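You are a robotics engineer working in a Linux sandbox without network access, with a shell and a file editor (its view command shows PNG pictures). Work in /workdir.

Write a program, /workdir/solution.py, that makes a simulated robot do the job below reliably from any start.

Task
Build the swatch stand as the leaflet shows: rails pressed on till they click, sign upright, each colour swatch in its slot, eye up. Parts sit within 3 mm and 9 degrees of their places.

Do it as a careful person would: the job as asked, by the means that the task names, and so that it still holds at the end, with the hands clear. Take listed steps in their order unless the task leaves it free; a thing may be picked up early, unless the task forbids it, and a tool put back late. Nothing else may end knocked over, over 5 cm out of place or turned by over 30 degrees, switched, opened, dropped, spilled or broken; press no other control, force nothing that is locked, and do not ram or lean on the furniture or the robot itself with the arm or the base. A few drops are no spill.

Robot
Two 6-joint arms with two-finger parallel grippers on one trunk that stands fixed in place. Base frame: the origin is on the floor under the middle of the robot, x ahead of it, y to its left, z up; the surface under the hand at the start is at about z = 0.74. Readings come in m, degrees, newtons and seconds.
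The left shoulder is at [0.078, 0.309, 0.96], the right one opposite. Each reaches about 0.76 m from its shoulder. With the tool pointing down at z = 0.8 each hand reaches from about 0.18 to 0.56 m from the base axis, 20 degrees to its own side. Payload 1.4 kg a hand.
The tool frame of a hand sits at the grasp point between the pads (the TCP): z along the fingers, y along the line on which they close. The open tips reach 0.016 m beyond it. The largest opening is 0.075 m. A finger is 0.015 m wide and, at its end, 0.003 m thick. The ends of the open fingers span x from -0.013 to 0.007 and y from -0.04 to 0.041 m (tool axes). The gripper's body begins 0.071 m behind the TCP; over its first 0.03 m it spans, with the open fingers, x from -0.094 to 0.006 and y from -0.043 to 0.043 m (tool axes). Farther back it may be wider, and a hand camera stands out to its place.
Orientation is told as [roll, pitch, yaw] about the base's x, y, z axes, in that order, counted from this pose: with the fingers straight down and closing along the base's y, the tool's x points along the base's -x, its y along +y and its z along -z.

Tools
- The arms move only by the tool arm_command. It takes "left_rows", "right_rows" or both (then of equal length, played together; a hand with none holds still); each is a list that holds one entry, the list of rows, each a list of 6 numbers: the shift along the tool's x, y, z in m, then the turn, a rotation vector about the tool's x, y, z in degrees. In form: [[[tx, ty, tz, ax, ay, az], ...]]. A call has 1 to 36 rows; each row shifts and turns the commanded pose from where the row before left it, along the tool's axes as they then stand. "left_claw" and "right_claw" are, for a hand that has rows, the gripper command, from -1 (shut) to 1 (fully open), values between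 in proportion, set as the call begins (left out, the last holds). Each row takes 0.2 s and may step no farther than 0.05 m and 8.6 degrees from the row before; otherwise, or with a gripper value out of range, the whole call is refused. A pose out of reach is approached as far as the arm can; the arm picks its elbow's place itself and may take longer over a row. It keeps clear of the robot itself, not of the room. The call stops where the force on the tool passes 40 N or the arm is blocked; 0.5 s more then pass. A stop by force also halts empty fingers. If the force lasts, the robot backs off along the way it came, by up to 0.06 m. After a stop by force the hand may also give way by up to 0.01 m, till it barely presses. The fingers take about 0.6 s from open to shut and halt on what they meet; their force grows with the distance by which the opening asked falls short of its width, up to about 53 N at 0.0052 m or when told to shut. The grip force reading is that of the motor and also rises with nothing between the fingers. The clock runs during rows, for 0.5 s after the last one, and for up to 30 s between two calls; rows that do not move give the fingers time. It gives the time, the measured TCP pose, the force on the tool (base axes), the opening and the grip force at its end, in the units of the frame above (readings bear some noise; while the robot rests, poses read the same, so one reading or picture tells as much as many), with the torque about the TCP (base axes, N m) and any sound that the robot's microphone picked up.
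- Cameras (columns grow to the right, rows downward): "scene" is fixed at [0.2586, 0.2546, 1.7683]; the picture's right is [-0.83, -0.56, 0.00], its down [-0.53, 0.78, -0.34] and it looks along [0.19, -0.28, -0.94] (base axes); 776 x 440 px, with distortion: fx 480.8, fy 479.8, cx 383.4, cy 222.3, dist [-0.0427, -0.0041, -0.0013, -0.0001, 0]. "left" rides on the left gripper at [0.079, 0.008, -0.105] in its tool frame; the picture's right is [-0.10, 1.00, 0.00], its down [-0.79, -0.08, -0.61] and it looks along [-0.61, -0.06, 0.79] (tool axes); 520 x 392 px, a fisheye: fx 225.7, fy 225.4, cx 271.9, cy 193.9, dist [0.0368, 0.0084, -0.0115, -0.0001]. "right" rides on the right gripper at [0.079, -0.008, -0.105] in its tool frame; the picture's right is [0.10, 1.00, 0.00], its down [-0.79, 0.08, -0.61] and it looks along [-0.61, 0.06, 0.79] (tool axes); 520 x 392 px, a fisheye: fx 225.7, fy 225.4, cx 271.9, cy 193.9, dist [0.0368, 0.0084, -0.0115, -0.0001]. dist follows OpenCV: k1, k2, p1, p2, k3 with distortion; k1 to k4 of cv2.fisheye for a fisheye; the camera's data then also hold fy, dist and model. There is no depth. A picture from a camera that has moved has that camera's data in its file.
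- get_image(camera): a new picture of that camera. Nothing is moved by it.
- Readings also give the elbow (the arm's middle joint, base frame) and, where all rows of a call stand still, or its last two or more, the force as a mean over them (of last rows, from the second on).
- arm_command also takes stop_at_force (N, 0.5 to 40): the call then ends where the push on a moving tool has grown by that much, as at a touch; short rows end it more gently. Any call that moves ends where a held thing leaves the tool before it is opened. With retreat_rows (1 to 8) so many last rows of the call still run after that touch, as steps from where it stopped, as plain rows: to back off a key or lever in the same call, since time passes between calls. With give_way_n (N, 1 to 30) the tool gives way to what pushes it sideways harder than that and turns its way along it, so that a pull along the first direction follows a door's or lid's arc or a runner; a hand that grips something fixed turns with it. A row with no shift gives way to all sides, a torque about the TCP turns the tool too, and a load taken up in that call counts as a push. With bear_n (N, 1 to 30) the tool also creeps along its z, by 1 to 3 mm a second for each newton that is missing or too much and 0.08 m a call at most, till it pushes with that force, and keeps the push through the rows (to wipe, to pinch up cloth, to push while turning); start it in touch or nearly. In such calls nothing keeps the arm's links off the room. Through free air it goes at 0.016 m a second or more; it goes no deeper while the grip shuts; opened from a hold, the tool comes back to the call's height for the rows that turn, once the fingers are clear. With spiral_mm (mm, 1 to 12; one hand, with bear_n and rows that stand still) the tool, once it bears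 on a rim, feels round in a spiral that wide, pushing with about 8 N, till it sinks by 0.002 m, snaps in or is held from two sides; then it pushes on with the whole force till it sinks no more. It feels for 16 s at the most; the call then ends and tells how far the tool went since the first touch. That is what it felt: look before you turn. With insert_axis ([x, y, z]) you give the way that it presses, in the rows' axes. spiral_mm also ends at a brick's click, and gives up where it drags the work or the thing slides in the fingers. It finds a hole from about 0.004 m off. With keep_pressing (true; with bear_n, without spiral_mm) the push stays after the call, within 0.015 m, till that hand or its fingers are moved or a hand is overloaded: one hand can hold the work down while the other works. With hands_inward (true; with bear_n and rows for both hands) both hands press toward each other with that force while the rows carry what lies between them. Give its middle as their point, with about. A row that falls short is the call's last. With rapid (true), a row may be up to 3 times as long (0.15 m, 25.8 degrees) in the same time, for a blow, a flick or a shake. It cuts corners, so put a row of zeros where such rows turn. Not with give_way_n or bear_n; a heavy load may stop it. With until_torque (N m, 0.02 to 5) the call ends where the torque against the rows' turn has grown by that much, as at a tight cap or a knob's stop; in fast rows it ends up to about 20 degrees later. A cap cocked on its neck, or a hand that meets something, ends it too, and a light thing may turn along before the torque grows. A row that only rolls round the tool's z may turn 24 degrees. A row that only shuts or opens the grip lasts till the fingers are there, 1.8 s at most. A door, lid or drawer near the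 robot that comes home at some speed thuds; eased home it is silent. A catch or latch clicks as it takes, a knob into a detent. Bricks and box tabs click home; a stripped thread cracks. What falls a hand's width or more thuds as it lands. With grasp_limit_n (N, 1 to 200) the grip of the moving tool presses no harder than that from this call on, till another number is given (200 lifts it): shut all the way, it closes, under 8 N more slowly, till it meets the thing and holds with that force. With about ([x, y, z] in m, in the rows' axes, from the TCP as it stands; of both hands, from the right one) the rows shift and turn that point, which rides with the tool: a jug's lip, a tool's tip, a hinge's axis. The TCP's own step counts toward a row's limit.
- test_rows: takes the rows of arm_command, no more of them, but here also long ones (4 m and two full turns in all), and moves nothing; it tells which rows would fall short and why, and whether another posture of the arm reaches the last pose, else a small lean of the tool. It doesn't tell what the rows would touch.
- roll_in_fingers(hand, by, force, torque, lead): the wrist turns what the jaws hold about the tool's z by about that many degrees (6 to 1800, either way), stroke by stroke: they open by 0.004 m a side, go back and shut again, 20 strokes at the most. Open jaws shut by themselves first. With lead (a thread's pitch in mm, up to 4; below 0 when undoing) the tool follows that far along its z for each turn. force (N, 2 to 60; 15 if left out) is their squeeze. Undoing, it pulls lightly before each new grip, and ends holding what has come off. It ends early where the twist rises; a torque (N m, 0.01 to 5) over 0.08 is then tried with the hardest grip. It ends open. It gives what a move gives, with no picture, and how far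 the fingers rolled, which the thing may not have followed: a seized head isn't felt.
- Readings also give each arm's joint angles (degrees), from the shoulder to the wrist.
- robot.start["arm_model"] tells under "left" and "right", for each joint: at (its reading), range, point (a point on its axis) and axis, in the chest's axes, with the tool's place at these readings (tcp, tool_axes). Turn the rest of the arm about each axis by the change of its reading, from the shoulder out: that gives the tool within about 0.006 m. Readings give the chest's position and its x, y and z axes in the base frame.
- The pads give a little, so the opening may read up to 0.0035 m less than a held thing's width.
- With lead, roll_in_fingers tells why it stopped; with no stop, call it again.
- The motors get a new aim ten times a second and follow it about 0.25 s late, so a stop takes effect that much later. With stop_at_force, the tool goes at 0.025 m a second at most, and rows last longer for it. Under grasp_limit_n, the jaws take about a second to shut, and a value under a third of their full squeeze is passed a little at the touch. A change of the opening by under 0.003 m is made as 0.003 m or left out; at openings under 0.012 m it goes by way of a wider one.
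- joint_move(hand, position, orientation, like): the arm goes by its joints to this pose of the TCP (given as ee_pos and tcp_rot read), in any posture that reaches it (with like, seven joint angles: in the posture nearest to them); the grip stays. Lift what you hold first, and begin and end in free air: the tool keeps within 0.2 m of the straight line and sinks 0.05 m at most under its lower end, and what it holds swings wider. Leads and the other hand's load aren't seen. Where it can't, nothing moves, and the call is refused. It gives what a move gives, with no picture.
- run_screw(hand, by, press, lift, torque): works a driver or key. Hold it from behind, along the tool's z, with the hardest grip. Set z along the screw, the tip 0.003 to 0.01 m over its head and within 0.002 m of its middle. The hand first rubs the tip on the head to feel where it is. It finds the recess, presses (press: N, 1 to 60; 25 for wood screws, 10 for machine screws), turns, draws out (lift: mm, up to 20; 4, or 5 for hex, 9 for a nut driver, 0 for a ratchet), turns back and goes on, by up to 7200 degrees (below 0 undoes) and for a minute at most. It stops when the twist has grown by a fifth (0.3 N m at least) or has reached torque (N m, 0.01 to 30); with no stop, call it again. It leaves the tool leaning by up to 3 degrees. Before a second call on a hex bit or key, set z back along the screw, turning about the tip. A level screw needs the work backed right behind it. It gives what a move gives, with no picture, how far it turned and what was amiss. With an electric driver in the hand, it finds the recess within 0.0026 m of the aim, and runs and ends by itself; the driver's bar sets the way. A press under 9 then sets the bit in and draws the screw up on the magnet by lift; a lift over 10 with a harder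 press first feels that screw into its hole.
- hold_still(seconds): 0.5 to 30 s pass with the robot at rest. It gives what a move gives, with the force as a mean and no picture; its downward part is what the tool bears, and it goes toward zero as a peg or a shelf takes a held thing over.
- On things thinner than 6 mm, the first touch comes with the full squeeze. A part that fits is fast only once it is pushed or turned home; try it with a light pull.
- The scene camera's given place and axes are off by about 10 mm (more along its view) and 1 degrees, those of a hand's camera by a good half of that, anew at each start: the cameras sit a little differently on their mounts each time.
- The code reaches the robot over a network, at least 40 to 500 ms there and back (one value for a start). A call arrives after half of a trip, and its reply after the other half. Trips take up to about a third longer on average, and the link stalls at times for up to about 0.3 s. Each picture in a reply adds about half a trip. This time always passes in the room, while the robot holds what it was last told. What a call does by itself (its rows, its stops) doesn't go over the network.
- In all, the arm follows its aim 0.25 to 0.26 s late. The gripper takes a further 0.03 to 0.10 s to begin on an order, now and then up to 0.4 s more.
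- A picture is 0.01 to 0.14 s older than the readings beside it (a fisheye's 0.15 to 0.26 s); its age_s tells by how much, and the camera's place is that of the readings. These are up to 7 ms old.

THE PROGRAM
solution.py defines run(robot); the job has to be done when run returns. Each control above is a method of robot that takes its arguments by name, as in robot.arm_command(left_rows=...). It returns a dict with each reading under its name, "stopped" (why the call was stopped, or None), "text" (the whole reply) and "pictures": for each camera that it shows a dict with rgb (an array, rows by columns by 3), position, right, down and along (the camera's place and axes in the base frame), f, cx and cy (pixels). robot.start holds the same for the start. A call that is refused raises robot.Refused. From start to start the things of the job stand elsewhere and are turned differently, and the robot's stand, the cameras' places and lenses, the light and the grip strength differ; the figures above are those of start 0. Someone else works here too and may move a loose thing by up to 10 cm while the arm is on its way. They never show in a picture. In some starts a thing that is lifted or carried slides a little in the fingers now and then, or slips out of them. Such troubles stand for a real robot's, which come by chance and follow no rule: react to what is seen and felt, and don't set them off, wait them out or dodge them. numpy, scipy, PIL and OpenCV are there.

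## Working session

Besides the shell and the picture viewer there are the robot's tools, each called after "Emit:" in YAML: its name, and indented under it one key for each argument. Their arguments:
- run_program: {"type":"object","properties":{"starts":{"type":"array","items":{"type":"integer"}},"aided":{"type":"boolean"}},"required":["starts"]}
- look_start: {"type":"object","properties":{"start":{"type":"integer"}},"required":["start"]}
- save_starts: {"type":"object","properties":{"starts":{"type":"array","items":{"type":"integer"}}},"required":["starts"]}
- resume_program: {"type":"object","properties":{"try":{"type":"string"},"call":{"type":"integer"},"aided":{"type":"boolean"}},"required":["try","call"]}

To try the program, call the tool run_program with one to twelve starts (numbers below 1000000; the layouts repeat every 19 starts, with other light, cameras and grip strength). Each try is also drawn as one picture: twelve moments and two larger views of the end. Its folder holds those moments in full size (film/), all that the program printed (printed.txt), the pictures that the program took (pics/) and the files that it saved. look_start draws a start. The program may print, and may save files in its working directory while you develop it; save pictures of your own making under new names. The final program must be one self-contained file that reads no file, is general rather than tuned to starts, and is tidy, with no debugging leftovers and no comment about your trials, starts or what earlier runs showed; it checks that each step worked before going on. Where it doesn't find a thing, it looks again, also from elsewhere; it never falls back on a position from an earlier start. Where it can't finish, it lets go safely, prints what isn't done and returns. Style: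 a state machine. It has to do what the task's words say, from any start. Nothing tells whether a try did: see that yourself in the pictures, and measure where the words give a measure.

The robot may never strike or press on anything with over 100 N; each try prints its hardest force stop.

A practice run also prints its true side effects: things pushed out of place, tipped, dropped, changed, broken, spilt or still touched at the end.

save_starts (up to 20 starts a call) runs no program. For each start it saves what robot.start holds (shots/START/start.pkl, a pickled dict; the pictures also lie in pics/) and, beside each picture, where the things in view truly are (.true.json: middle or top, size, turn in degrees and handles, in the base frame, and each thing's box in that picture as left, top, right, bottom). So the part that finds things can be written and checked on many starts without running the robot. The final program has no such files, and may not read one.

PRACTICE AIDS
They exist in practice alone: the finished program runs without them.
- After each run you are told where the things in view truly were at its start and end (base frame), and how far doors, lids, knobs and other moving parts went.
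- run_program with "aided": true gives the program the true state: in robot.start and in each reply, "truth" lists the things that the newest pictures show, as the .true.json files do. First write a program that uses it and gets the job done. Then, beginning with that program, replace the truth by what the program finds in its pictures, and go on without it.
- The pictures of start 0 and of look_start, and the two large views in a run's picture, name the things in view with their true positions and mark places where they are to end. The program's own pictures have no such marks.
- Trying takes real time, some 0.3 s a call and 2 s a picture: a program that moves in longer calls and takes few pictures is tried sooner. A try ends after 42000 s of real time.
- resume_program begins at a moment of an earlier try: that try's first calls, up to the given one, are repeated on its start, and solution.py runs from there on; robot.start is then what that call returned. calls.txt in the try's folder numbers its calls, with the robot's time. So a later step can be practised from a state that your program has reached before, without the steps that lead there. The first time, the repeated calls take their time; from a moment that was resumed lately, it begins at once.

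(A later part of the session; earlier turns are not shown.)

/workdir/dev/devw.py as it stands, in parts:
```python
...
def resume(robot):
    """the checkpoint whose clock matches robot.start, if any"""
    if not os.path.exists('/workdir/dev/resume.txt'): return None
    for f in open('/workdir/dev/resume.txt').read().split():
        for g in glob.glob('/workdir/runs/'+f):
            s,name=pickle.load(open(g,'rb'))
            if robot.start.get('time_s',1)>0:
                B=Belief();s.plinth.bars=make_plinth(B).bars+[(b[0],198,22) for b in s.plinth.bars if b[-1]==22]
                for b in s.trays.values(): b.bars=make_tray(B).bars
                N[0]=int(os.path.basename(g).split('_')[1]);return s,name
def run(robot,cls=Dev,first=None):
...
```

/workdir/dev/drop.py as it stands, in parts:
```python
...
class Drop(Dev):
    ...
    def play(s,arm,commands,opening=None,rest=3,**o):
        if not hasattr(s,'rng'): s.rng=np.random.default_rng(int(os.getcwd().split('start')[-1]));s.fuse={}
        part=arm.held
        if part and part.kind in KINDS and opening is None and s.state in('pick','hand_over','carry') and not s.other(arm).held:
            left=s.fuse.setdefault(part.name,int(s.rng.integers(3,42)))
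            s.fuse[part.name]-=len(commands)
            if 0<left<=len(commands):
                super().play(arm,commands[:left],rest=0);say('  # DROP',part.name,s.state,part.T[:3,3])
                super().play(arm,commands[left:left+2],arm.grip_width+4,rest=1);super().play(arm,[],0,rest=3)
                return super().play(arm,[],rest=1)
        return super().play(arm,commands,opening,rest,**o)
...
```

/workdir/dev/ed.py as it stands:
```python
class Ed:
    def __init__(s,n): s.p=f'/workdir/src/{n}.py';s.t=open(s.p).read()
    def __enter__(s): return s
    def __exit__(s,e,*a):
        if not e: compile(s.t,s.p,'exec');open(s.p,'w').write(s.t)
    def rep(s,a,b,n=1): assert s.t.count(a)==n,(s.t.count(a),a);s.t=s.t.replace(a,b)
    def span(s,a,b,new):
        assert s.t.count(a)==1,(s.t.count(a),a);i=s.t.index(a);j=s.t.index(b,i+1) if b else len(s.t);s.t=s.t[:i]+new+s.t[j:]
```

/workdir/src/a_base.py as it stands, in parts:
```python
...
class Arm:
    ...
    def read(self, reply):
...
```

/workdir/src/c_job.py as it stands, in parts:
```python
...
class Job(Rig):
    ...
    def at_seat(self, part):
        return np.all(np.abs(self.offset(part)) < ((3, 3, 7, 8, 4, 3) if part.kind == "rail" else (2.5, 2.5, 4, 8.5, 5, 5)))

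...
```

```bash
cd /workdir; python3 - <<'EOF'
s=open('dev/devw.py').read()
s=s.replace("""                N[0]=int(os.path.basename(g)""","""                if isinstance(s.slides,int): s.slides=Counter({s.plinth:s.slides})
                N[0]=int(os.path.basename(g)""")
open('dev/devw.py','w').write(s)
s=open('dev/drop.py').read()
s=s.replace("in('pick','hand_over'","in('pick','lift','hand_over'")
open('dev/drop.py','w').write(s)
EOF
echo "041_start320/ck_0182_pick.pk" > dev/resume.txt; sed -n 178,186p runs/041_start320/calls.txt | cut -c1-150; cat solution.py; grep -n "DROP\|TROUBLE" runs/041_start3{09,15,17}/say.txt | cut -c1-170; for s in 309 315 317; do tail -n 12 runs/041_start$s/printed.txt | cut -c1-300; ls runs/041_start$s | grep ck_ | tail -4; done
```

```text
178 575.2 s arm_command
179 575.9 s get_image
180 602.6 s arm_command
181 603.2 s get_image
182 604.4 s get_image
183 616.4 s arm_command
184 617.1 s get_image
185 620.2 s arm_command
186 620.9 s get_image
import sys;sys.path.insert(0,'/workdir/dev')
from devw import run
runs/041_start309/say.txt:103:  # DROP low rail carry [446.1 130.3 822.7]
runs/041_start309/say.txt:104:  # TROUBLE the low rail slipped out of the fingers
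runs/041_start309/say.txt:186:  # DROP middle rail carry [ 491.  -189.3  848.9]
runs/041_start309/say.txt:187:  # TROUBLE the middle rail slipped out of the fingers
runs/041_start309/say.txt:314:  # DROP high rail carry [596.7 349.7 802.1]
runs/041_start309/say.txt:315:  # TROUBLE the high rail slipped out of the fingers
runs/041_start315/say.txt:100:  # DROP low rail carry [392.4  90.  818.1]
runs/041_start315/say.txt:101:  # TROUBLE the low rail slipped out of the fingers
runs/041_start315/say.txt:190:  # DROP middle rail hand_over [ 504.5 -223.   919.2]
runs/041_start315/say.txt:192:  # TROUBLE the middle rail slipped out of the fingers
runs/041_start315/say.txt:248:  # TROUBLE the middle rail is the other way up
runs/041_start317/say.txt:117:  # DROP low rail pick [560.8 407.1 785.4]
runs/041_start317/say.txt:118:  # TROUBLE the low rail slipped out of the fingers
runs/041_start317/say.txt:218:  # DROP middle rail carry [ 461.5 -124.8  845.8]
runs/041_start317/say.txt:219:  # TROUBLE the middle rail slipped out of the fingers
runs/041_start317/say.txt:338:  # DROP high rail pick [603.9 408.2 771.5]
runs/041_start317/say.txt:339:  # TROUBLE the high rail slipped out of the fingers
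ck_0224_press.pk
ck_0225_release.pk
ck_0228_check.pk
ck_0228_finish.pk
ck_0200_press.pk
ck_0201_release.pk
ck_0204_check.pk
ck_0204_finish.pk
ck_0229_press.pk
ck_0230_release.pk
ck_0233_check.pk
ck_0233_finish.pk
```

Emit:
resume_program:
  try: "041_start320"
  call: 182

```text
start 320: the program ran to its end; ended at 2214 s after 573 calls; force stops 0; side effects: none; picture: runs/042_start320/film.png
truly, at the start (base frame, m): swatch stand plinth middle [0.562, 0.046, 0.753], turned -132.0 degrees; colour swatch middle [0.485, -0.325, 0.769], turned -90.0 degrees; colour swatch middle [0.551, 0.419, 0.769], turned -87.0 degrees; colour swatch middle [0.558, 0.279, 0.769], turned -87.0 degrees; colour swatch middle [0.545, -0.185, 0.769], turned -90.0 degrees; colour swatch middle [0.485, -0.185, 0.769], turned -90.0 degrees; colour swatch middle [0.555, 0.349, 0.769], turned -87.0 degrees; colour swatch middle [0.495, 0.346, 0.769], turned -87.0 degrees; colour swatch middle [0.491, 0.416, 0.769], turned -87.0 degrees; colour swatch middle [0.545, -0.255, 0.769], turned -90.0 degrees; colour swatch middle [0.498, 0.276, 0.769], turned -87.0 degrees; colour swatch middle [0.485, -0.255, 0.769], turned -90.0 degrees; colour swatch middle [0.545, -0.325, 0.769], turned -90.0 degrees; header sign middle [0.67, -0.255, 0.808], turned -90.0 degrees; low rail middle [0.615, 0.352, 0.752], turned -87.0 degrees; middle rail middle [0.605, -0.255, 0.76], turned -90.0 degrees
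truly, at the end (base frame, m): swatch stand plinth middle [0.346, 0.007, 0.753], turned -178.0 degrees; colour swatch middle [0.404, 0.07, 0.784], turned 2.0 degrees; colour swatch middle [0.364, 0.069, 0.784], turned -179.0 degrees; colour swatch middle [0.324, 0.068, 0.784], turned 1.0 degrees; colour swatch middle [0.284, 0.069, 0.784], turned -178.0 degrees; colour swatch middle [0.406, 0.022, 0.8], turned -178.0 degrees; colour swatch middle [0.365, 0.021, 0.8], turned -178.0 degrees; colour swatch middle [0.325, 0.02, 0.8], turned -179.0 degrees; colour swatch middle [0.286, 0.019, 0.8], turned -179.0 degrees; colour swatch middle [0.406, -0.026, 0.816], turned -178.0 degrees; colour swatch middle [0.366, -0.027, 0.816], turned 1.0 degrees; colour swatch middle [0.327, -0.028, 0.816], turned -178.0 degrees; colour swatch middle [0.286, -0.03, 0.816], turned 1.0 degrees; header sign middle [0.349, -0.075, 0.817], turned -178.0 degrees; low rail middle [0.344, 0.068, 0.761], turned -178.0 degrees; middle rail middle [0.345, 0.021, 0.769], turned -178.0 degrees
Not done: grey swatch
```

```bash
cd /workdir; grep -n "==\|#" runs/042_start320/say.txt | grep -v "next_part\|# off\|# in \|# pressed\|# let go" | cut -c1-190 | sed -n 1,140p
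```

```text
1:== 182 pick t 602.6 cpu 0.6
2:  # grasp high rail 28.45 left 58.0 [-55.   15.8   0.   20.    0.    2.2 742.2]
13:== 188 pull_free t 623.3 cpu 5.23
14:  # pull None 26.45
15:== 188 lift t 623.3 cpu 96.27
19:== 191 set_down t 660.7 cpu 96.3
27:== 196 read_part t 676.8 cpu 96.86
31:  # turn True [(np.float32(200.96657), False)]
32:== 199 pick t 685.7 cpu 97.18
33:  # grasp high rail 2.21 left 58.0 [-55.   17.4 180.   20.    0.    3.5 743.5]
41:== 205 lift t 702.4 cpu 97.74
46:== 208 hand_over t 709.9 cpu 97.76
52:  # turn True [(np.float32(114.01909), False)]
71:== 224 carry t 750.0 cpu 99.41
78:== 229 insert t 760.5 cpu 100.15
86:== 232 feel t 769.1 cpu 100.74
87:== 232 press t 769.1 cpu 100.75
89:== 233 release t 773.1 cpu 100.76
95:== 236 check t 779.7 cpu 100.77
97:== 236 pick t 779.7 cpu 100.78
98:  # grasp white swatch 0.83 right 20.0 [  0.   14.  180.   20.    0.    8.  778.3]
111:== 246 lift t 806.5 cpu 101.77
116:== 249 carry t 812.5 cpu 101.79
128:== 257 insert t 830.9 cpu 102.85
137:== 262 feel t 845.3 cpu 103.16
138:== 262 press t 845.3 cpu 103.16
140:== 263 release t 847.6 cpu 103.16
146:== 266 check t 854.5 cpu 103.18
150:  # left 0.89 [-0.1  0.1 -0.3 -0.8  0.1 -0.4]
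152:== 268 pick t 857.3 cpu 103.44
153:  # grasp grey swatch 0.0 left 20.0 [  0.   14.    0.   20.    0.    8.  779.2]
164:== 275 lift t 877.3 cpu 104.16
169:== 278 carry t 884.4 cpu 104.18
185:== 286 insert t 903.2 cpu 105.73
194:== 291 feel t 917.8 cpu 106.05
196:  # felt (0, 0) [ 0.6  1.   0.   0.2 -0.4  0.1]
197:== 292 press t 923.7 cpu 106.07
199:== 293 release t 926.1 cpu 106.08
205:== 296 check t 933.0 cpu 106.1
209:  # left 0.85 [ 0.1  0.  -0.1 -0.8  0.1 -0.3]
211:== 298 pick t 937.8 cpu 106.42
212:  # grasp brown swatch 0.0 right 20.0 [  0.   14.  180.   20.    0.    8.  778.3]
223:== 305 lift t 957.6 cpu 107.35
228:== 308 carry t 964.7 cpu 107.37
240:== 316 insert t 985.5 cpu 108.68
249:== 321 feel t 1000.0 cpu 109.03
250:== 321 press t 1000.0 cpu 109.03
252:== 322 release t 1002.4 cpu 109.04
258:== 325 check t 1009.1 cpu 109.05
262:  # left 0.87 [ 0.4  0.  -0.7  1.   0.1 -0.2]
264:== 327 pick t 1012.0 cpu 109.38
265:  # grasp black swatch 0.85 right 20.0 [  0.   14.    0.   20.    0.    8.  777.8]
277:== 335 lift t 1034.5 cpu 110.29
282:== 338 carry t 1040.4 cpu 110.31
294:== 345 insert t 1055.8 cpu 111.53
303:== 350 feel t 1070.3 cpu 111.85
305:  # felt (0, 0) [ 1.6 -1.3  1.9 -0.1 -0.3 -0.4]
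306:== 351 press t 1076.2 cpu 111.87
308:== 352 release t 1078.4 cpu 111.88
314:== 355 check t 1084.9 cpu 111.89
318:  # left 0.89 [ 0.3  0.2 -1.6 -3.6 -0.4 -0.9]
320:== 357 pick t 1087.9 cpu 112.18
321:  # grasp green swatch 0.0 right 20.0 [  0.   14.  180.   20.    0.    8.  778.3]
334:== 367 lift t 1117.1 cpu 113.0
339:== 370 carry t 1123.1 cpu 113.02
351:== 378 insert t 1142.4 cpu 114.16
360:== 383 feel t 1156.6 cpu 114.49
361:== 383 press t 1156.6 cpu 114.5
363:== 384 release t 1158.9 cpu 114.5
369:== 387 check t 1165.6 cpu 114.52
373:  # left 0.9 [-0.1  0.2 -1.3 -2.4 -0.3 -1.1]
375:== 389 pick t 1168.5 cpu 114.8
376:  # grasp teal swatch 1.69 left 20.0 [  0.   14.  180.   20.    0.    8.  779.1]
388:== 397 lift t 1194.0 cpu 115.73
393:== 400 carry t 1199.9 cpu 115.75
405:== 407 insert t 1213.6 cpu 117.03
414:== 412 feel t 1228.0 cpu 117.38
416:  # felt (0, 0) [ 0.9  1.1  1.   0.2 -0.4  0.4]
417:== 413 press t 1233.9 cpu 117.41
419:== 414 release t 1236.3 cpu 117.42
425:== 417 check t 1242.9 cpu 117.44
430:  # left 0.88 [-0.   0.1 -1.5 -1.  -1.2 -0.5]
432:== 419 pick t 1248.0 cpu 118.04
433:  # grasp blue swatch 0.14 left 20.0 [  0.   14.  180.   20.    0.    8.  779.3]
450:== 429 lift t 1277.5 cpu 119.44
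455:== 432 carry t 1283.5 cpu 119.46
467:== 439 insert t 1297.5 cpu 120.79
476:== 444 feel t 1312.2 cpu 121.17
478:  # felt (0, 0) [ 0.8  0.7  3.9  0.3 -0.3  0.1]
479:== 445 press t 1318.1 cpu 121.2
481:== 446 release t 1320.5 cpu 121.21
487:== 449 check t 1327.3 cpu 121.23
491:  # left 0.91 [ 0.2  0.1 -0.8 -2.5 -0.3 -0.2]
493:== 451 pick t 1332.2 cpu 121.58
494:  # grasp purple swatch 0.0 left 20.0 [  0.   14.  180.   20.    0.    8.  779.3]
505:== 458 lift t 1352.1 cpu 122.36
510:== 461 carry t 1359.2 cpu 122.39
522:== 468 insert t 1375.4 cpu 123.68
529:== 471 feel t 1384.6 cpu 124.01
530:== 471 press t 1384.6 cpu 124.01
532:== 472 release t 1386.9 cpu 124.02
538:== 475 check t 1393.6 cpu 124.04
543:  # left 0.87 [-0.4  0.  -0.7 -2.6 -0.4 -0.3]
545:== 477 pick t 1398.6 cpu 124.6
546:  # grasp red swatch 0.09 right 20.0 [  0.   14.    0.   20.    0.    8.  777.9]
559:== 486 lift t 1424.9 cpu 125.44
564:== 489 carry t 1430.9 cpu 125.46
578:== 496 insert t 1445.9 cpu 126.85
586:== 500 feel t 1457.8 cpu 127.15
587:== 500 press t 1457.8 cpu 127.15
589:== 501 release t 1460.1 cpu 127.16
595:== 504 check t 1466.7 cpu 127.18
600:  # left 0.9 [-0.1  0.1 -1.3 -4.  -0.6 -0.4]
602:== 506 pick t 1469.6 cpu 127.63
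603:  # grasp orange swatch 1.7 left 20.0 [  0.   14.  180.   20.    0.    8.  779.2]
616:== 515 lift t 1497.5 cpu 128.39
621:== 518 carry t 1503.7 cpu 128.41
633:== 525 insert t 1518.5 cpu 129.69
641:== 529 feel t 1530.3 cpu 130.04
642:== 529 press t 1530.3 cpu 130.04
644:== 530 release t 1532.7 cpu 130.04
650:== 533 check t 1539.5 cpu 130.06
654:  # left 0.89 [-0.1  0.1 -0.6 -2.2 -0.4 -0.8]
656:== 535 pick t 1544.5 cpu 130.4
657:  # grasp yellow swatch 1.54 left 20.0 [  0.  14.   0.  20.   0.   8. 779.]
674:== 545 lift t 1573.7 cpu 131.68
679:== 548 carry t 1579.6 cpu 131.7
692:== 556 insert t 1601.0 cpu 133.54
702:== 561 feel t 1616.5 cpu 134.23
704:  # felt (0, 0) [ 0.9  1.5  2.5  0.4 -0.3  0.3]
705:== 562 press t 1622.5 cpu 134.26
707:== 563 release t 1624.8 cpu 134.26
713:== 566 check t 1631.5 cpu 134.28
717:  # left 0.88 [ 0.1  0.2 -0.9 -2.5 -0.3 -0.8]
719:== 568 pick t 1636.4 cpu 134.63
720:  # grasp pink swatch 0.73 right 20.0 [  0.   14.  180.   20.    0.    8.  777.8]
732:== 576 lift t 1660.3 cpu 135.43
737:== 579 carry t 1666.3 cpu 135.44
750:== 587 insert t 1687.7 cpu 137.11
759:== 592 feel t 1702.3 cpu 137.44
```

View /workdir/runs/042_start320/film.png

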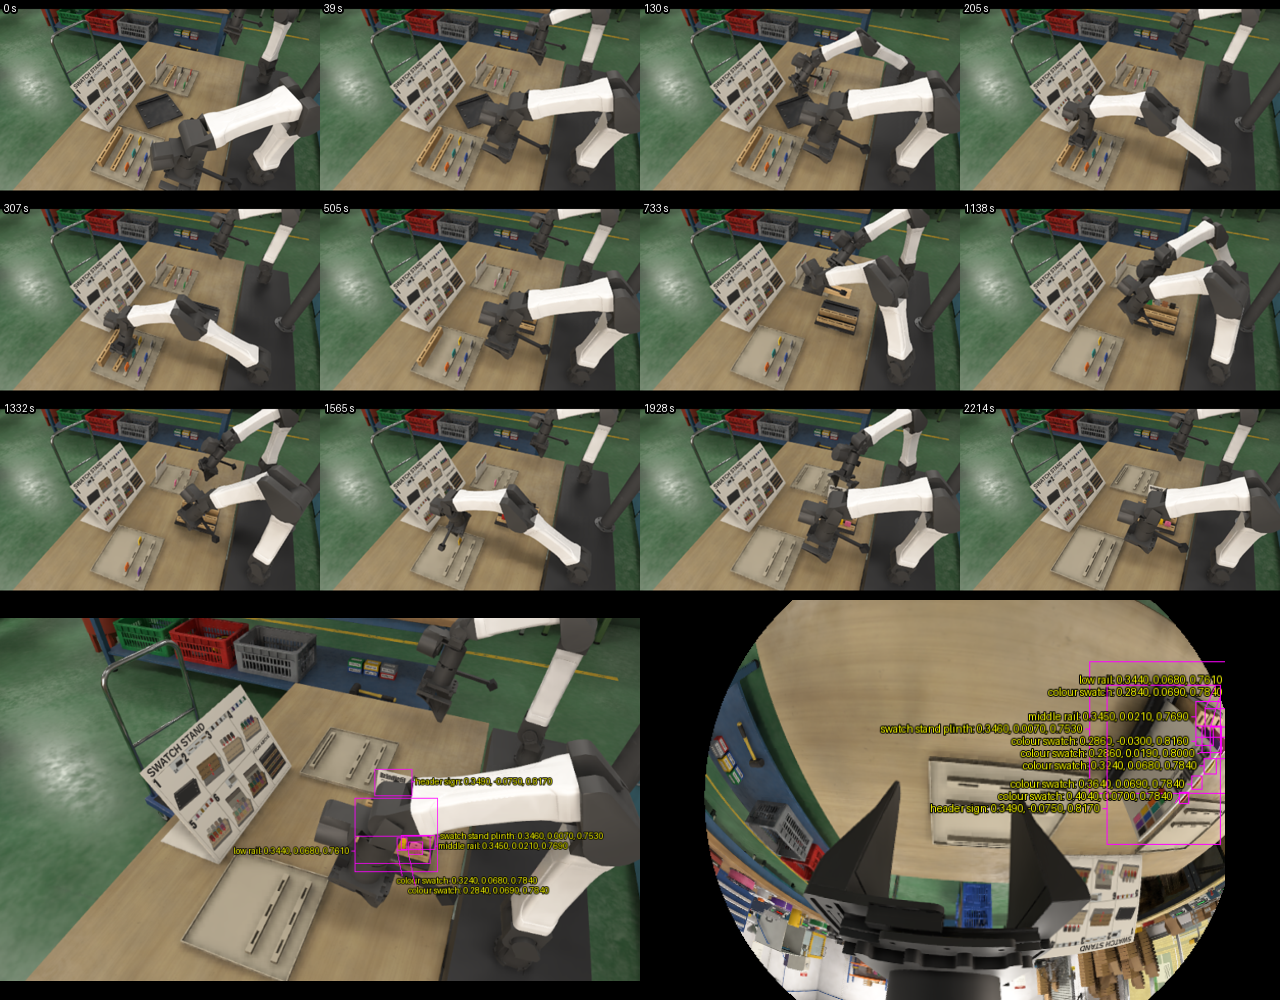

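```bash
cd /workdir; awk '/== [0-9]+ return_trays/{f=1} f' runs/042_start320/say.txt | cut -c1-230 | head -190
```

```text
== 645 return_trays t 1840.3 cpu 145.43
  # plan tray right 12 12 [-85.   -2.   21.7] [ 0.   0.3 -0.9] [ 581.7 -253.6]
   646 l to [330. 340. 930.] err [-2.1 -1.6  0.7] [-0.3  0.   0.2] F [ 0. -0.  0.] op 0.0
   648 r to [ 379.1 -260.5  845.9] err [ 2.7 -0.3 -0.8] [-0.3  0.2 -0.3] F [-1. -0.  0.] op 36.1
   see 649 tray 0.91 OK 679 d [-3.3  1.5 -2.7] [0.2 0.5 0.2]
   650 r to [ 379.  -260.2  785.7] err [-1.4  0.3 -0. ] [0.2 0.1 0.1] F [-1.  0.  1.] op 36.1
   see 651 tray 0.94 OK 722 d [-3.6  1.9 -2.3] [0.1 0.6 0.1]
   652 r to [ 378.9 -259.6  760.6] err [-4.1  1.  -1.9] [0.3 1.2 0.1] F [-1. -1.  1.] op 36.1
   see 653 tray 0.9 OK 668 d [-2.3  1.7 -1.5] [0.  0.4 0.2]
   654 r to [ 378.7 -259.1  760.6] err [ 0.2  0.5 -1.2] [-0.1  0.2 -0.2] F [-1.  0. -1.] op 36.1
   655 r play  [ 378.4 -258.3  759.3] F [1.0, -0.4, 0.8] op 13.7  
   656 r to [ 496.8 -254.6  760.1] err [-5.7  1.6 -1.7] [-0.3  1.4  0.7] F [-5.  0. -1.] op 13.7
   657 r play  [ 493.3 -253.3  758.3] F [-3.1, 0.6, -0.2] op 35.7  
   658 r to [ 493.3 -253.3  818.3] err [ 4.3 -0.2  0.4] [-0.1 -0.7  0.3] F [ 1.  0. -1.] op 35.7
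   see 659 tray 0.97 OK 686 d [-0.1 -0.  -3.1] [ 0.1  0.4 -0.3]
== 659 return_trays t 1880.1 cpu 148.21
== 659 inspect t 1880.1 cpu 148.21
   660 r to [ 330. -340.  930.] err [ 1.   2.  -2.4] [ 0.3 -0.4  0.2] F [1. 0. 0.] op 35.7
   661 l to [444.2 132.2 860.4] err [ 1.8 -0.9  1.1] [-0.3 -0.5 -0. ] F [-2.  0. -0.] op 0.0
   see 662 plinth+ 0.69 OK 868 d [-0.5  0.3 -0.1] [ 0.   0.  -0.1]
   see 662 plinth+ 0.69 OK 870 d [-0.5  0.3 -0.1] [ 0.   0.  -0.1]
   see 662 white swatch 0.8 OK 15 d [ 0.1 -0.1 -0.3] [ 1.1 -0.1 -0.2]
  # left 0.8 [-0.1  0.1 -0.3 -1.1  0.2 -0.2]
   663 l to [442.9 180.4 844.5] err [ 0.7 -0.6 -1.6] [ 0.1 -0.1  0.1] F [ 3. -1. -1.] op 0.0
   see 664 plinth+ 0.7 OK 766 d [-0.2  0.2  0.1] [-0.   0.1 -0. ]
   see 664 plinth+ 0.7 OK 763 d [-0.2  0.2  0.2] [-0.1  0.1 -0. ]
   see 664 green swatch 0.9 OK 35 d [ 0.5 -0.3 -1.8] [ 4.   0.8 -1.5]
  # left 0.9 [-0.4  0.2 -1.7 -4.  -0.7 -1.4]
   665 l to [441.8 228.2 828.7] err [-0.1  0.4  0.3] [ 0.2  0.3 -0.1] F [ 2. -1. -0.] op 0.0
   see 666 tray 0.92 OK 696 d [-1.5  0.  -1.5] [ 0.1  0.3 -0.1]
   see 666 plinth+ 0.8 OK 534 d [1.  0.  0.2] [-0. -0.  0.]
   see 666 red swatch 0.91 OK 37 d [ 0.5 -0.2 -1.4] [ 5.   0.9 -0.4]
  # left 0.91 [-0.4  0.1 -1.4 -5.  -0.8 -0.3]
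   667 l to [404.9 131.4 860.7] err [-1.  -1.  -0.8] [-0.1  0.3 -0.1] F [ 0.  0. -2.] op 0.0
   see 668 plinth+ 0.68 OK 1127 d [-0.7 -0.4 -0.2] [-0.   0.1  0. ]
   see 668 plinth+ 0.68 OK 1122 d [-0.6 -0.4 -0.2] [-0.   0.1  0. ]
   see 668 grey swatch 0.53 OK 31 d [-0.3  0.  -1.2] [ 0.6 -1.3  0.2]
   see 668 grey swatch 0.54 OK 34 d [ 0.   0.1 -0.9] [-0.9 -2.6  0.1]
  # left 0.53 [ 0.3 -0.  -1.3 -0.6  1.3  0.2]
   669 l to [378.6 -11.  914.4] err [-0.1 -1.  -0. ] [-0.1  0.1 -0. ] F [-0.  1.  0.] op 74.8
   see 670 plinth+ 0.83 OK 897 d [ 0.3 -0.6  0.3] [-0.1 -0.   0.1]
   see 670 grey swatch 0.33 FAIL 29 d [0. 0. 0.] [0. 0. 0.]
   see 670 grey swatch 0.32 FAIL 29 d [0. 0. 0.] [0. 0. 0.]
  # left 0.0 [0. 0. 0. 0. 0. 0.]
   671 l to [371.  -14.1 914.4] err [ 0.3  0.3 -0.1] [-0.2 -0.2 -0.1] F [ 3. -2. -0.] op 74.8
   see 672 plinth+ 0.74 OK 1058 d [ 0.7 -0.2  0.4] [-0.1 -0.1  0.2]
   see 672 grey swatch 0.48 OK 29 d [ 1.   0.  -1.6] [ 2.3  1.2 -1.9]
   see 672 grey swatch 0.48 OK 26 d [ 0.5 -0.2 -5. ] [ 5.3  5.1 -2.1]
  # left 0.48 [-1.   0.  -1.6 -2.4 -1.1 -1.8]
   673 l to [330. 340. 930.] err [-0.9  1.2  3.1] [ 0.3 -0.2  0.3] F [ 2. -1. -0.] op 74.8
   674 r to [375.1 -37.5 914.4] err [-4.8 -2.1 -0.6] [-0.6  0.5  0.3] F [0. 0. 1.] op 74.7
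   see 675 plinth+ 0.63 OK 881 d [ 1.8 -0.  -0.5] [ 0.1 -0.1 -0.1]
   see 675 plinth+ 0.63 OK 893 d [ 1.7 -0.  -0.4] [ 0.1  0.1 -0.1]
   see 675 grey swatch 0.53 OK 20 d [ 0.1 -0.   1.2] [ 0.1  0.1 -0.4]
   see 675 grey swatch 0.51 OK 19 d [-0.5 -0.1  2.3] [ 1.6  0.2 -0.5]
  # left 0.53 [-0.1  0.   1.1 -0.1 -0.1 -0.4]
   676 r to [ 330. -340.  930.] err [ 3.8 -0.8 -0.8] [-0.1 -0.4 -0.4] F [-0.  0.  1.] op 74.7
   677 l to [385.6 -12.2 914.4] err [-0.  -0.1  1.1] [-0.1  0.2 -0.1] F [-2.  2. -0.] op 74.8
   see 678 plinth+ 0.76 OK 1191 d [ 0.7 -1.4  0.4] [-0.3 -0.1 -0. ]
   see 678 grey swatch 0.57 OK 25 d [ 0.3  0.  -6.1] [-2.9  0.4 -0.2]
   see 678 grey swatch 0.56 OK 26 d [ 0.   0.1 -5.8] [-3.5  1.4  0. ]
  # left 0.57 [-0.4 -0.  -6.1  2.9 -0.5 -0.3]
  # TROUBLE the grey swatch has left its place
== 678 back_off t 1941.2 cpu 152.47
   679 l to [330. 340. 930.] err [ 4.  -0.9 -1.7] [-0.2 -0.3  0.1] F [ 2. -0.  0.] op 74.8
== 679 search t 1948.1 cpu 152.51
   680 r to [319.3   6.9 896.5] err [-1.7 -1.1  0.1] [-0.3 -0.1  0.3] F [-1.  0.  0.] op 74.7
   see 681 tray 0.96 OK 179 d [2.1 4.5 6.8] [ 0.8 -0.2 -0.2]
   see 681 tray 0.78 OK 87 d [1.4 0.4 1.2] [-0.2 -0.   0.5]
   see 681 plinth+ 0.74 OK 1298 d [-0.7 -1.1  1. ] [-0.   0.1  0.2]
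   682 r to [ 330. -340.  930.] err [ 3.6 -0.6  2. ] [ 0.4 -0.6 -0.2] F [-1.  1.  0.] op 74.7
   683 l to [339.3  30.5 896.5] err [0.1 1.3 1.2] [-0.  -0.  -0.2] F [-1.  1. -0.] op 74.8
   see 684 tray 0.0 FAIL 0 d [0. 0. 0.] [0. 0. 0.]
   see 684 tray 0.82 OK 62 d [-0.3 -1.4  0.8] [-0.  -0.  -0.4]
   see 684 plinth+ 0.72 OK 1242 d [-1.  -0.5  0.3] [-0.1  0.2  0.2]
   685 l to [407.4  38.4 896.5] err [0.3 1.1 0.5] [-0.2 -0.1  0.2] F [-0.  0.  0.] op 74.8
   see 686 tray 0.0 FAIL 0 d [0. 0. 0.] [0. 0. 0.]
   see 686 tray 0.88 OK 320 d [ 1.2 -0.6  1.2] [-0.3  0.   0. ]
   see 686 plinth+ 0.68 OK 1207 d [ 0.4  0.8 -0. ] [ 0.  -0.1 -0.2]
  # located grey swatch 0.0 [380.1 -24.9 786.5] -178.76 [0.  0.1 1. ]
   687 l to [286.6 103.5 896.5] err [-0.2 -0.2  1.1] [-0.2 -0.1 -0.4] F [ 1. -0.  0.] op 74.8
   see 688 tray 0.58 OK 169 d [ 0.2 -1.6 -1. ] [-0.   0.1 -0.3]
   see 688 tray 0.87 OK 48 d [ 1.9 -0.   2.2] [-0.2 -0.1  0.2]
   see 688 plinth+ 0.73 OK 876 d [-0.   0.3 -0.2] [ 0. -0. -0.]
   689 l to [262.3  39.4 896.5] err [-0.3  0.1 -1.7] [-0.1  0.1 -0.1] F [-1.  2. -1.] op 74.8
   see 690 tray 0.97 OK 172 d [-0.1 -2.8 -2.3] [-0.3  0.1 -0.1]
   see 690 tray 0.94 OK 136 d [1.3 0.3 0.9] [-0.1 -0.1  0.1]
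   see 690 plinth+ 0.69 OK 1050 d [ 0.   0.1 -0.2] [ 0. -0.  0.]
   692 l to [354.3 114.5 896.5] err [ 1.4 -0.7 -0.2] [-0.1  0.1  0.5] F [-1.  0. -1.] op 74.8
   see 693 tray 0.0 FAIL 0 d [0. 0. 0.] [0. 0. 0.]
   see 693 tray 0.85 OK 277 d [-0.7 -1.4  1. ] [-0.2  0.1 -0.1]
   see 693 plinth+ 0.72 OK 893 d [-0.1  0.  -0. ] [ 0. -0. -0.]
  # located grey swatch 0.0 [380.1 -25.  786.4] -178.77 [0.  0.1 1. ]
   694 l to [484.2  90.2 896.5] err [ 0.5 -0.3  1.4] [-0.1 -0.2 -0.2] F [-3.  2.  0.] op 74.8
   see 695 tray 0.71 OK 150 d [-1.1  1.3 -0.4] [ 0.2  0.2 -0. ]
   see 695 tray 0.9 OK 229 d [ 0.7 -0.3  2. ] [-0.2  0.   0.1]
   see 695 plinth+ 0.8 OK 780 d [ 0.1  0.  -0.2] [ 0. -0. -0.]
   696 l to [477.6  21.9 896.5] err [ 0.  -0.9  1.8] [-0.1  0.2 -0.1] F [-3.  2. -1.] op 74.8
   see 697 tray 0.96 OK 348 d [-0.7 -0.1 -0.6] [-0.   0.1 -0. ]
   see 697 tray 0.81 OK 328 d [ 1.7 -0.3  1. ] [-0.1 -0.1  0.1]
   see 697 plinth+ 0.74 OK 549 d [ 0.1  0.3 -0.2] [-0.  0. -0.]
   699 l to [524.1 127.  896.5] err [ 0.   0.2 -2.5] [0.1 0.4 0.3] F [-0.  0.  0.] op 74.8
   see 700 tray 0.72 OK 10 d [0.  0.9 0.4] [ 0.1 -0.   0. ]
   see 700 tray 0.78 OK 153 d [-0.8 -0.2  1.2] [-0.2  0.1 -0.1]
   see 700 plinth+ 0.7 OK 674 d [ 0. -0. -0.] [ 0. -0. -0.]
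  # located grey swatch 0.0 [380.1 -25.  786.4] -178.76 [0.  0.1 1. ]
   701 l to [330. 340. 930.] err [-1.3  1.3 -1.9] [ 0.1 -0.2  0.1] F [1. 0. 0.] op 74.8
   702 r to [ 261.5 -252.7  896.5] err [ 0.9 -0.4  1.1] [ 0.1 -0.4  0.2] F [ 1.  0. -0.] op 74.7
   see 703 tray 0.88 OK 81 d [-3.4 -2.5 -8.3] [-0.4  0.5 -0. ]
   see 703 tray 0.83 OK 87 d [-1.7 -0.3 -1.7] [ 0.1  0.2 -0.2]
   see 703 plinth+ 0.6 OK 421 d [-0.7  0.2 -0.1] [-0.  -0.   0.1]
   704 r to [ 298.4 -310.5  896.5] err [-4.5  0.1 -0.8] [ 0.2  0.8 -0.3] F [-1.  1. -0.] op 74.7
   see 705 tray 0.78 OK 14 d [ -0.1  -4.9 -10.2] [-0.6  0.4 -0.2]
   see 705 tray 0.94 OK 458 d [-4.1  2.7 -3.2] [ 0.4  0.6 -0. ]
   see 705 plinth+ 0.74 OK 64 d [-1.1  0.2 -0.6] [-0.1 -0.1  0.2]
   707 r to [ 293.1 -191.8  896.5] err [-2.2 -3.  -2.9] [-1.   0.5  0.3] F [-2. -1. -0.] op 74.7
   see 708 tray 0.0 FAIL 0 d [0. 0. 0.] [0. 0. 0.]
   see 708 tray 0.93 OK 400 d [-2.7  2.9 -3.2] [0.3 0.5 0.3]
   see 708 plinth+ 0.67 OK 414 d [-0.6  0.5 -0.1] [-0.1  0.   0.1]
  # located grey swatch 0.0 [379.8 -24.7 786.3] -178.81 [0.  0.1 1. ]
   709 r to [ 471.5 -247.2  896.5] err [0.4 4.7 1. ] [0.6 0.  0.4] F [-3. -0. -0.] op 74.7
   see 710 tray 0.85 OK 59 d [-4.2 -2.5 -7. ] [-0.5  0.4  0.1]
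   see 710 tray 0.85 OK 499 d [-1.   0.8 -1.8] [ 0.2  0.2 -0.2]
   see 710 plinth+ 0.66 OK 160 d [-0.3 -0.6 -0.5] [-0.  -0.1  0.1]
   711 r to [ 503.7 -307.7  896.5] err [-2.2 -0.3 -1.4] [-0.1  0.7  0. ] F [-3.  0. -1.] op 74.7
   see 712 tray 0.7 OK 20 d [ 0.6 -4.  -8.2] [-0.6  0.3 -0.2]
   see 712 tray 0.85 OK 339 d [-1.5  1.  -1.7] [0.2 0.2 0.3]
   see 712 plinth+ 0.74 OK 126 d [-0.3 -0.1  0.4] [-0.  0.  0.]
   714 r to [ 507.8 -189.1  896.5] err [-2.8 -1.6 -1.3] [-0.6  0.4  0.1] F [-4. -1. -1.] op 74.7
   see 715 tray 0.0 FAIL 0 d [0. 0. 0.] [0. 0. 0.]
   see 715 tray 0.78 OK 771 d [-1.9  0.3 -1.7] [0.  0.3 0.1]
   see 715 plinth+ 0.0 FAIL 0 d [0. 0. 0.] [0. 0. 0.]
  # located grey swatch 0.0 [379.6 -24.6 786.3] -178.82 [0.  0.1 1. ]
   716 r to [ 330. -340.  930.] err [ 0.8 -0.1  0.7] [-0.2 -0.1  0. ] F [2. 1. 0.] op 74.7
   717 l to [261.5 347.3 896.5] err [-0.2  0.3 -0.7] [ 0.  -0.2 -0.2] F [ 1. -1.  0.] op 74.8
   see 718 tray 0.9 OK 228 d [-2.1 -1.1 -2.5] [-0.   0.3 -0.1]
   see 718 tray 0.87 OK 51 d [ 1.5  0.8 -0.2] [ 0.  -0.   0.1]
   see 718 plinth+ 0.72 OK 488 d [-0.7  0.1 -0.5] [ 0.  -0.1 -0.1]
   719 l to [298.4 289.5 896.5] err [-2.6  0.3 -1.2] [ 0.1 -0.1 -0.2] F [-0.  0. -1.] op 74.8
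   see 720 tray 0.62 OK 399 d [-1.2 -1.4 -1.4] [-0.   0.2 -0.2]
   see 720 tray 0.0 FAIL 0 d [0. 0. 0.] [0. 0. 0.]
   see 720 plinth+ 0.0 FAIL 0 d [0. 0. 0.] [0. 0. 0.]
   722 l to [293.1 408.2 896.5] err [-0.2 -0.3  0.6] [ 0.1  0.  -0.1] F [ 0.  0. -0.] op 74.8
   see 723 tray 0.93 OK 297 d [-2.3  0.6 -2.3] [ 0.2  0.3 -0. ]
   see 723 tray 0.69 OK 11 d [-0.3  0.3 -1.3] [ 0.1 -0.  -0. ]
   see 723 plinth+ 0.84 OK 113 d [-0.2  0.3 -0.5] [ 0.  -0.  -0.1]
  # located grey swatch 0.0 [379.7 -24.9 786.3] -178.83 [0.  0.1 1. ]
   724 l to [471.5 352.8 896.5] err [-2.1  1.4 -0.9] [ 0.1  0.4 -0.4] F [-3. -0.  0.] op 74.8
   see 725 tray 0.94 OK 828 d [-3.4  1.  -1.8] [ 0.2  0.5 -0.1]
   see 725 tray 0.82 OK 136 d [1.8 0.2 0.3] [-0.  -0.   0.2]
   see 725 plinth+ 0.75 OK 108 d [-0.2  0.3 -0.2] [-0. -0. -0.]
   726 l to [503.7 292.3 896.5] err [-0.4  1.9 -0.2] [ 0.3 -0.1  0. ] F [-2.  1. -0.] op 74.8
   see 727 tray 0.53 OK 421 d [-3.2  0.1 -0.7] [ 0.1  0.5 -0.2]
   see 727 tray 0.0 FAIL 0 d [0. 0. 0.] [0. 0. 0.]
   see 727 plinth+ 0.0 FAIL 0 d [0. 0. 0.] [0. 0. 0.]
   729 l to [507.8 410.9 896.5] err [-1.  -0.5 -0.1] [ 0.   0.6 -0.3] F [-2. -2. -0.] op 74.8
   see 730 tray 0.88 OK 301 d [-3.1  0.3 -1.5] [ 0.1  0.4 -0.2]
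   see 730 tray 0.0 FAIL 0 d [0. 0. 0.] [0. 0. 0.]
   see 730 plinth+ 0.82 OK 173 d [ 0.3  0.  -1.8] [0.2 0.  0. ]
  # located grey swatch 0.0 [379.8 -25.  786.3] -178.82 [0.  0.1 1. ]
== 730 give_up t 2151.5 cpu 169.8
== 730 search t 2151.5 cpu 169.81
== 730 draw_plinth t 2151.5 cpu 169.81
  # room 23.38 17.65 1.37
== 730 next_part t 2151.5 cpu 170.02
== 730 return_trays t 2151.5 cpu 170.02
== 730 inspect t 2151.5 cpu 170.02
   731 l to [444.9 132.1 860.3] err [-4.3  1.6 -3. ] [0.6 0.6 0.2] F [ 2.  0. -0.] op 0.0
   see 732 plinth+ 0.69 OK 870 d [-0.9  0.1  0.1] [-0.   0.1 -0.2]
   see 732 plinth+ 0.69 OK 878 d [-0.9  0.1  0.1] [-0.   0.  -0.1]
   see 732 white swatch 0.76 OK 14 d [ 0.1  0.  -0.1] [ 0.9 -0.2 -0.1]
  # left 0.76 [-0.1 -0.  -0.1 -0.8  0.2 -0.1]
   733 l to [443.7 180.1 844.4] err [-0.7  1.2 -1.3] [ 0.3  0.2 -0.1] F [ 2. -1.  0.] op 0.0
   see 734 plinth+ 0.73 OK 726 d [-0.9  0.3 -0. ] [-0.   0.1 -0.1]
   see 734 green swatch 0.89 OK 32 d [ 0.4 -0.3 -1.8] [ 4.4  0.8 -1.2]
  # left 0.89 [-0.4  0.2 -1.8 -4.4 -0.7 -1.1]
   735 l to [442.4 227.9 828.5] err [-0.8  0.1  0.7] [-0.  -0.1  0.2] F [1. 0. 0.] op 0.0
   see 736 tray 0.9 OK 696 d [-1.4  0.1 -1.4] [ 0.   0.2 -0. ]
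   see 736 plinth+ 0.76 OK 520 d [ 0.3 -0.   0.1] [-0.1 -0.   0. ]
   see 736 red swatch 0.91 OK 37 d [ 0.4 -0.1 -1.3] [ 4.8  1.  -0.4]
  # left 0.91 [-0.4  0.1 -1.3 -4.8 -0.9 -0.3]
   737 l to [403.7 179.2 844.7] err [-0.8  0.7 -1.3] [-0.2 -0.2  0. ] F [ 1.  0. -1.] op 0.0
   see 738 plinth+ 0.72 OK 933 d [-1.   0.1 -0.5] [ 0.   0.1 -0.1]
   see 738 teal swatch 0.89 OK 36 d [ 0.1 -0.2 -1.3] [ 4.2  0.6 -0.6]
  # left 0.89 [-0.1  0.1 -1.3 -4.3 -0.5 -0.5]
   739 l to [402.5 226.8 828.9] err [-0.8 -0.6  0.3] [-0.1  0.3 -0.3] F [ 2. -0. -0.] op 0.0
   see 740 plinth+ 0.79 OK 659 d [-1.2  0.3 -0.4] [ 0.   0.1 -0.1]
   see 740 orange swatch 0.89 OK 33 d [ 0.1 -0.2 -0.5] [ 1.8  0.4 -0.5]
  # left 0.89 [-0.1  0.1 -0.5 -1.8 -0.3 -0.5]
   741 l to [386.4  86.3 900.4] err [ 0.1  0.1 -0.4] [0.  0.1 0.1] F [-2.  2. -0.] op 0.0
```

View /workdir/v/a.png

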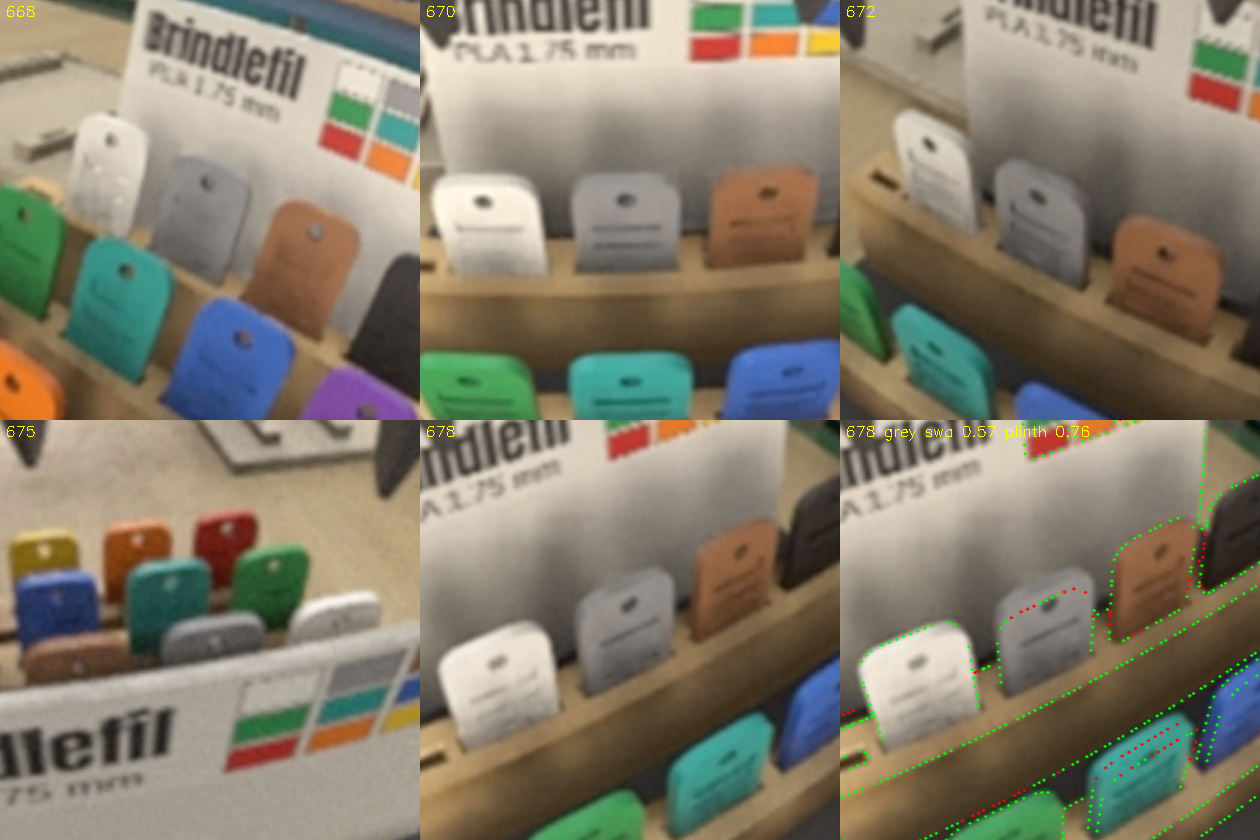

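```bash
cd /workdir; export PYTHONPATH=dev; python3 - <<'EOF'
from ed import Ed
with Ed('c_job') as e:
    e.rep('''if it never is, the clearest picture decides."""
        verdicts = []
''','''if it never is, the pictures vote, the clear ones counting most."""
        votes = 0
''')
    e.rep('''            verdicts.append((seen, seen and self.at_seat(part)))
        return max(verdicts)[1]
''','''            votes += seen ** 4 * (1 if self.at_seat(part) else -1)
        return votes > 0
''')
EOF
echo "041_start309/ck_0228_check.pk" > dev/resume.txt
```

```text
(no output)
```

Emit:
resume_program:
  try: "041_start309"
  call: 228

```text
start 309: the program ran to its end; ended at 2013 s after 504 calls; force stops 0; side effects: none; picture: runs/043_start309/film.png
truly, at the start (base frame, m): swatch stand plinth middle [0.537, 0.028, 0.753], turned 101.0 degrees; colour swatch middle [0.435, -0.325, 0.769], turned -90.0 degrees; colour swatch middle [0.502, 0.432, 0.769], turned -89.0 degrees; colour swatch middle [0.504, 0.292, 0.769], turned -89.0 degrees; colour swatch middle [0.495, -0.185, 0.769], turned -90.0 degrees; colour swatch middle [0.435, -0.185, 0.769], turned -90.0 degrees; colour swatch middle [0.503, 0.362, 0.769], turned -89.0 degrees; colour swatch middle [0.443, 0.361, 0.769], turned -89.0 degrees; colour swatch middle [0.442, 0.431, 0.769], turned -89.0 degrees; colour swatch middle [0.495, -0.255, 0.769], turned -90.0 degrees; colour swatch middle [0.444, 0.291, 0.769], turned -89.0 degrees; colour swatch middle [0.435, -0.255, 0.769], turned -90.0 degrees; colour swatch middle [0.495, -0.325, 0.769], turned -90.0 degrees; header sign middle [0.62, -0.255, 0.808], turned -90.0 degrees; low rail middle [0.563, 0.363, 0.752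], turned -89.0 degrees; middle rail middle [0.555, -0.255, 0.76], turned -90.0 degrees
truly, at the end (base frame, m): swatch stand plinth middle [0.347, 0.016, 0.753], turned -179.0 degrees; colour swatch middle [0.406, 0.079, 0.784], turned 0.0 degrees; colour swatch middle [0.366, 0.079, 0.784], turned 179.0 degrees; colour swatch middle [0.326, 0.078, 0.784], turned 0.0 degrees; colour swatch middle [0.499, -0.156, 0.759], turned -1.0 degrees; colour swatch middle [0.407, 0.031, 0.8], turned -180.0 degrees; colour swatch middle [0.367, 0.03, 0.8], turned -179.0 degrees; colour swatch middle [0.327, 0.03, 0.8], turned 180.0 degrees; colour swatch middle [0.287, 0.03, 0.8], turned 180.0 degrees; colour swatch middle [0.407, -0.017, 0.816], turned -180.0 degrees; colour swatch middle [0.367, -0.017, 0.816], turned 0.0 degrees; colour swatch middle [0.327, -0.018, 0.816], turned -180.0 degrees; colour swatch middle [0.287, -0.016, 0.816], turned 0.0 degrees; header sign middle [0.349, -0.061, 0.817], turned -179.0 degrees; low rail middle [0.347, 0.078, 0.761], turned -180.0 degrees; middle rail middle [0.347, 0.03, 0.769], turned -180.0 degrees
Not done: pink swatch
```

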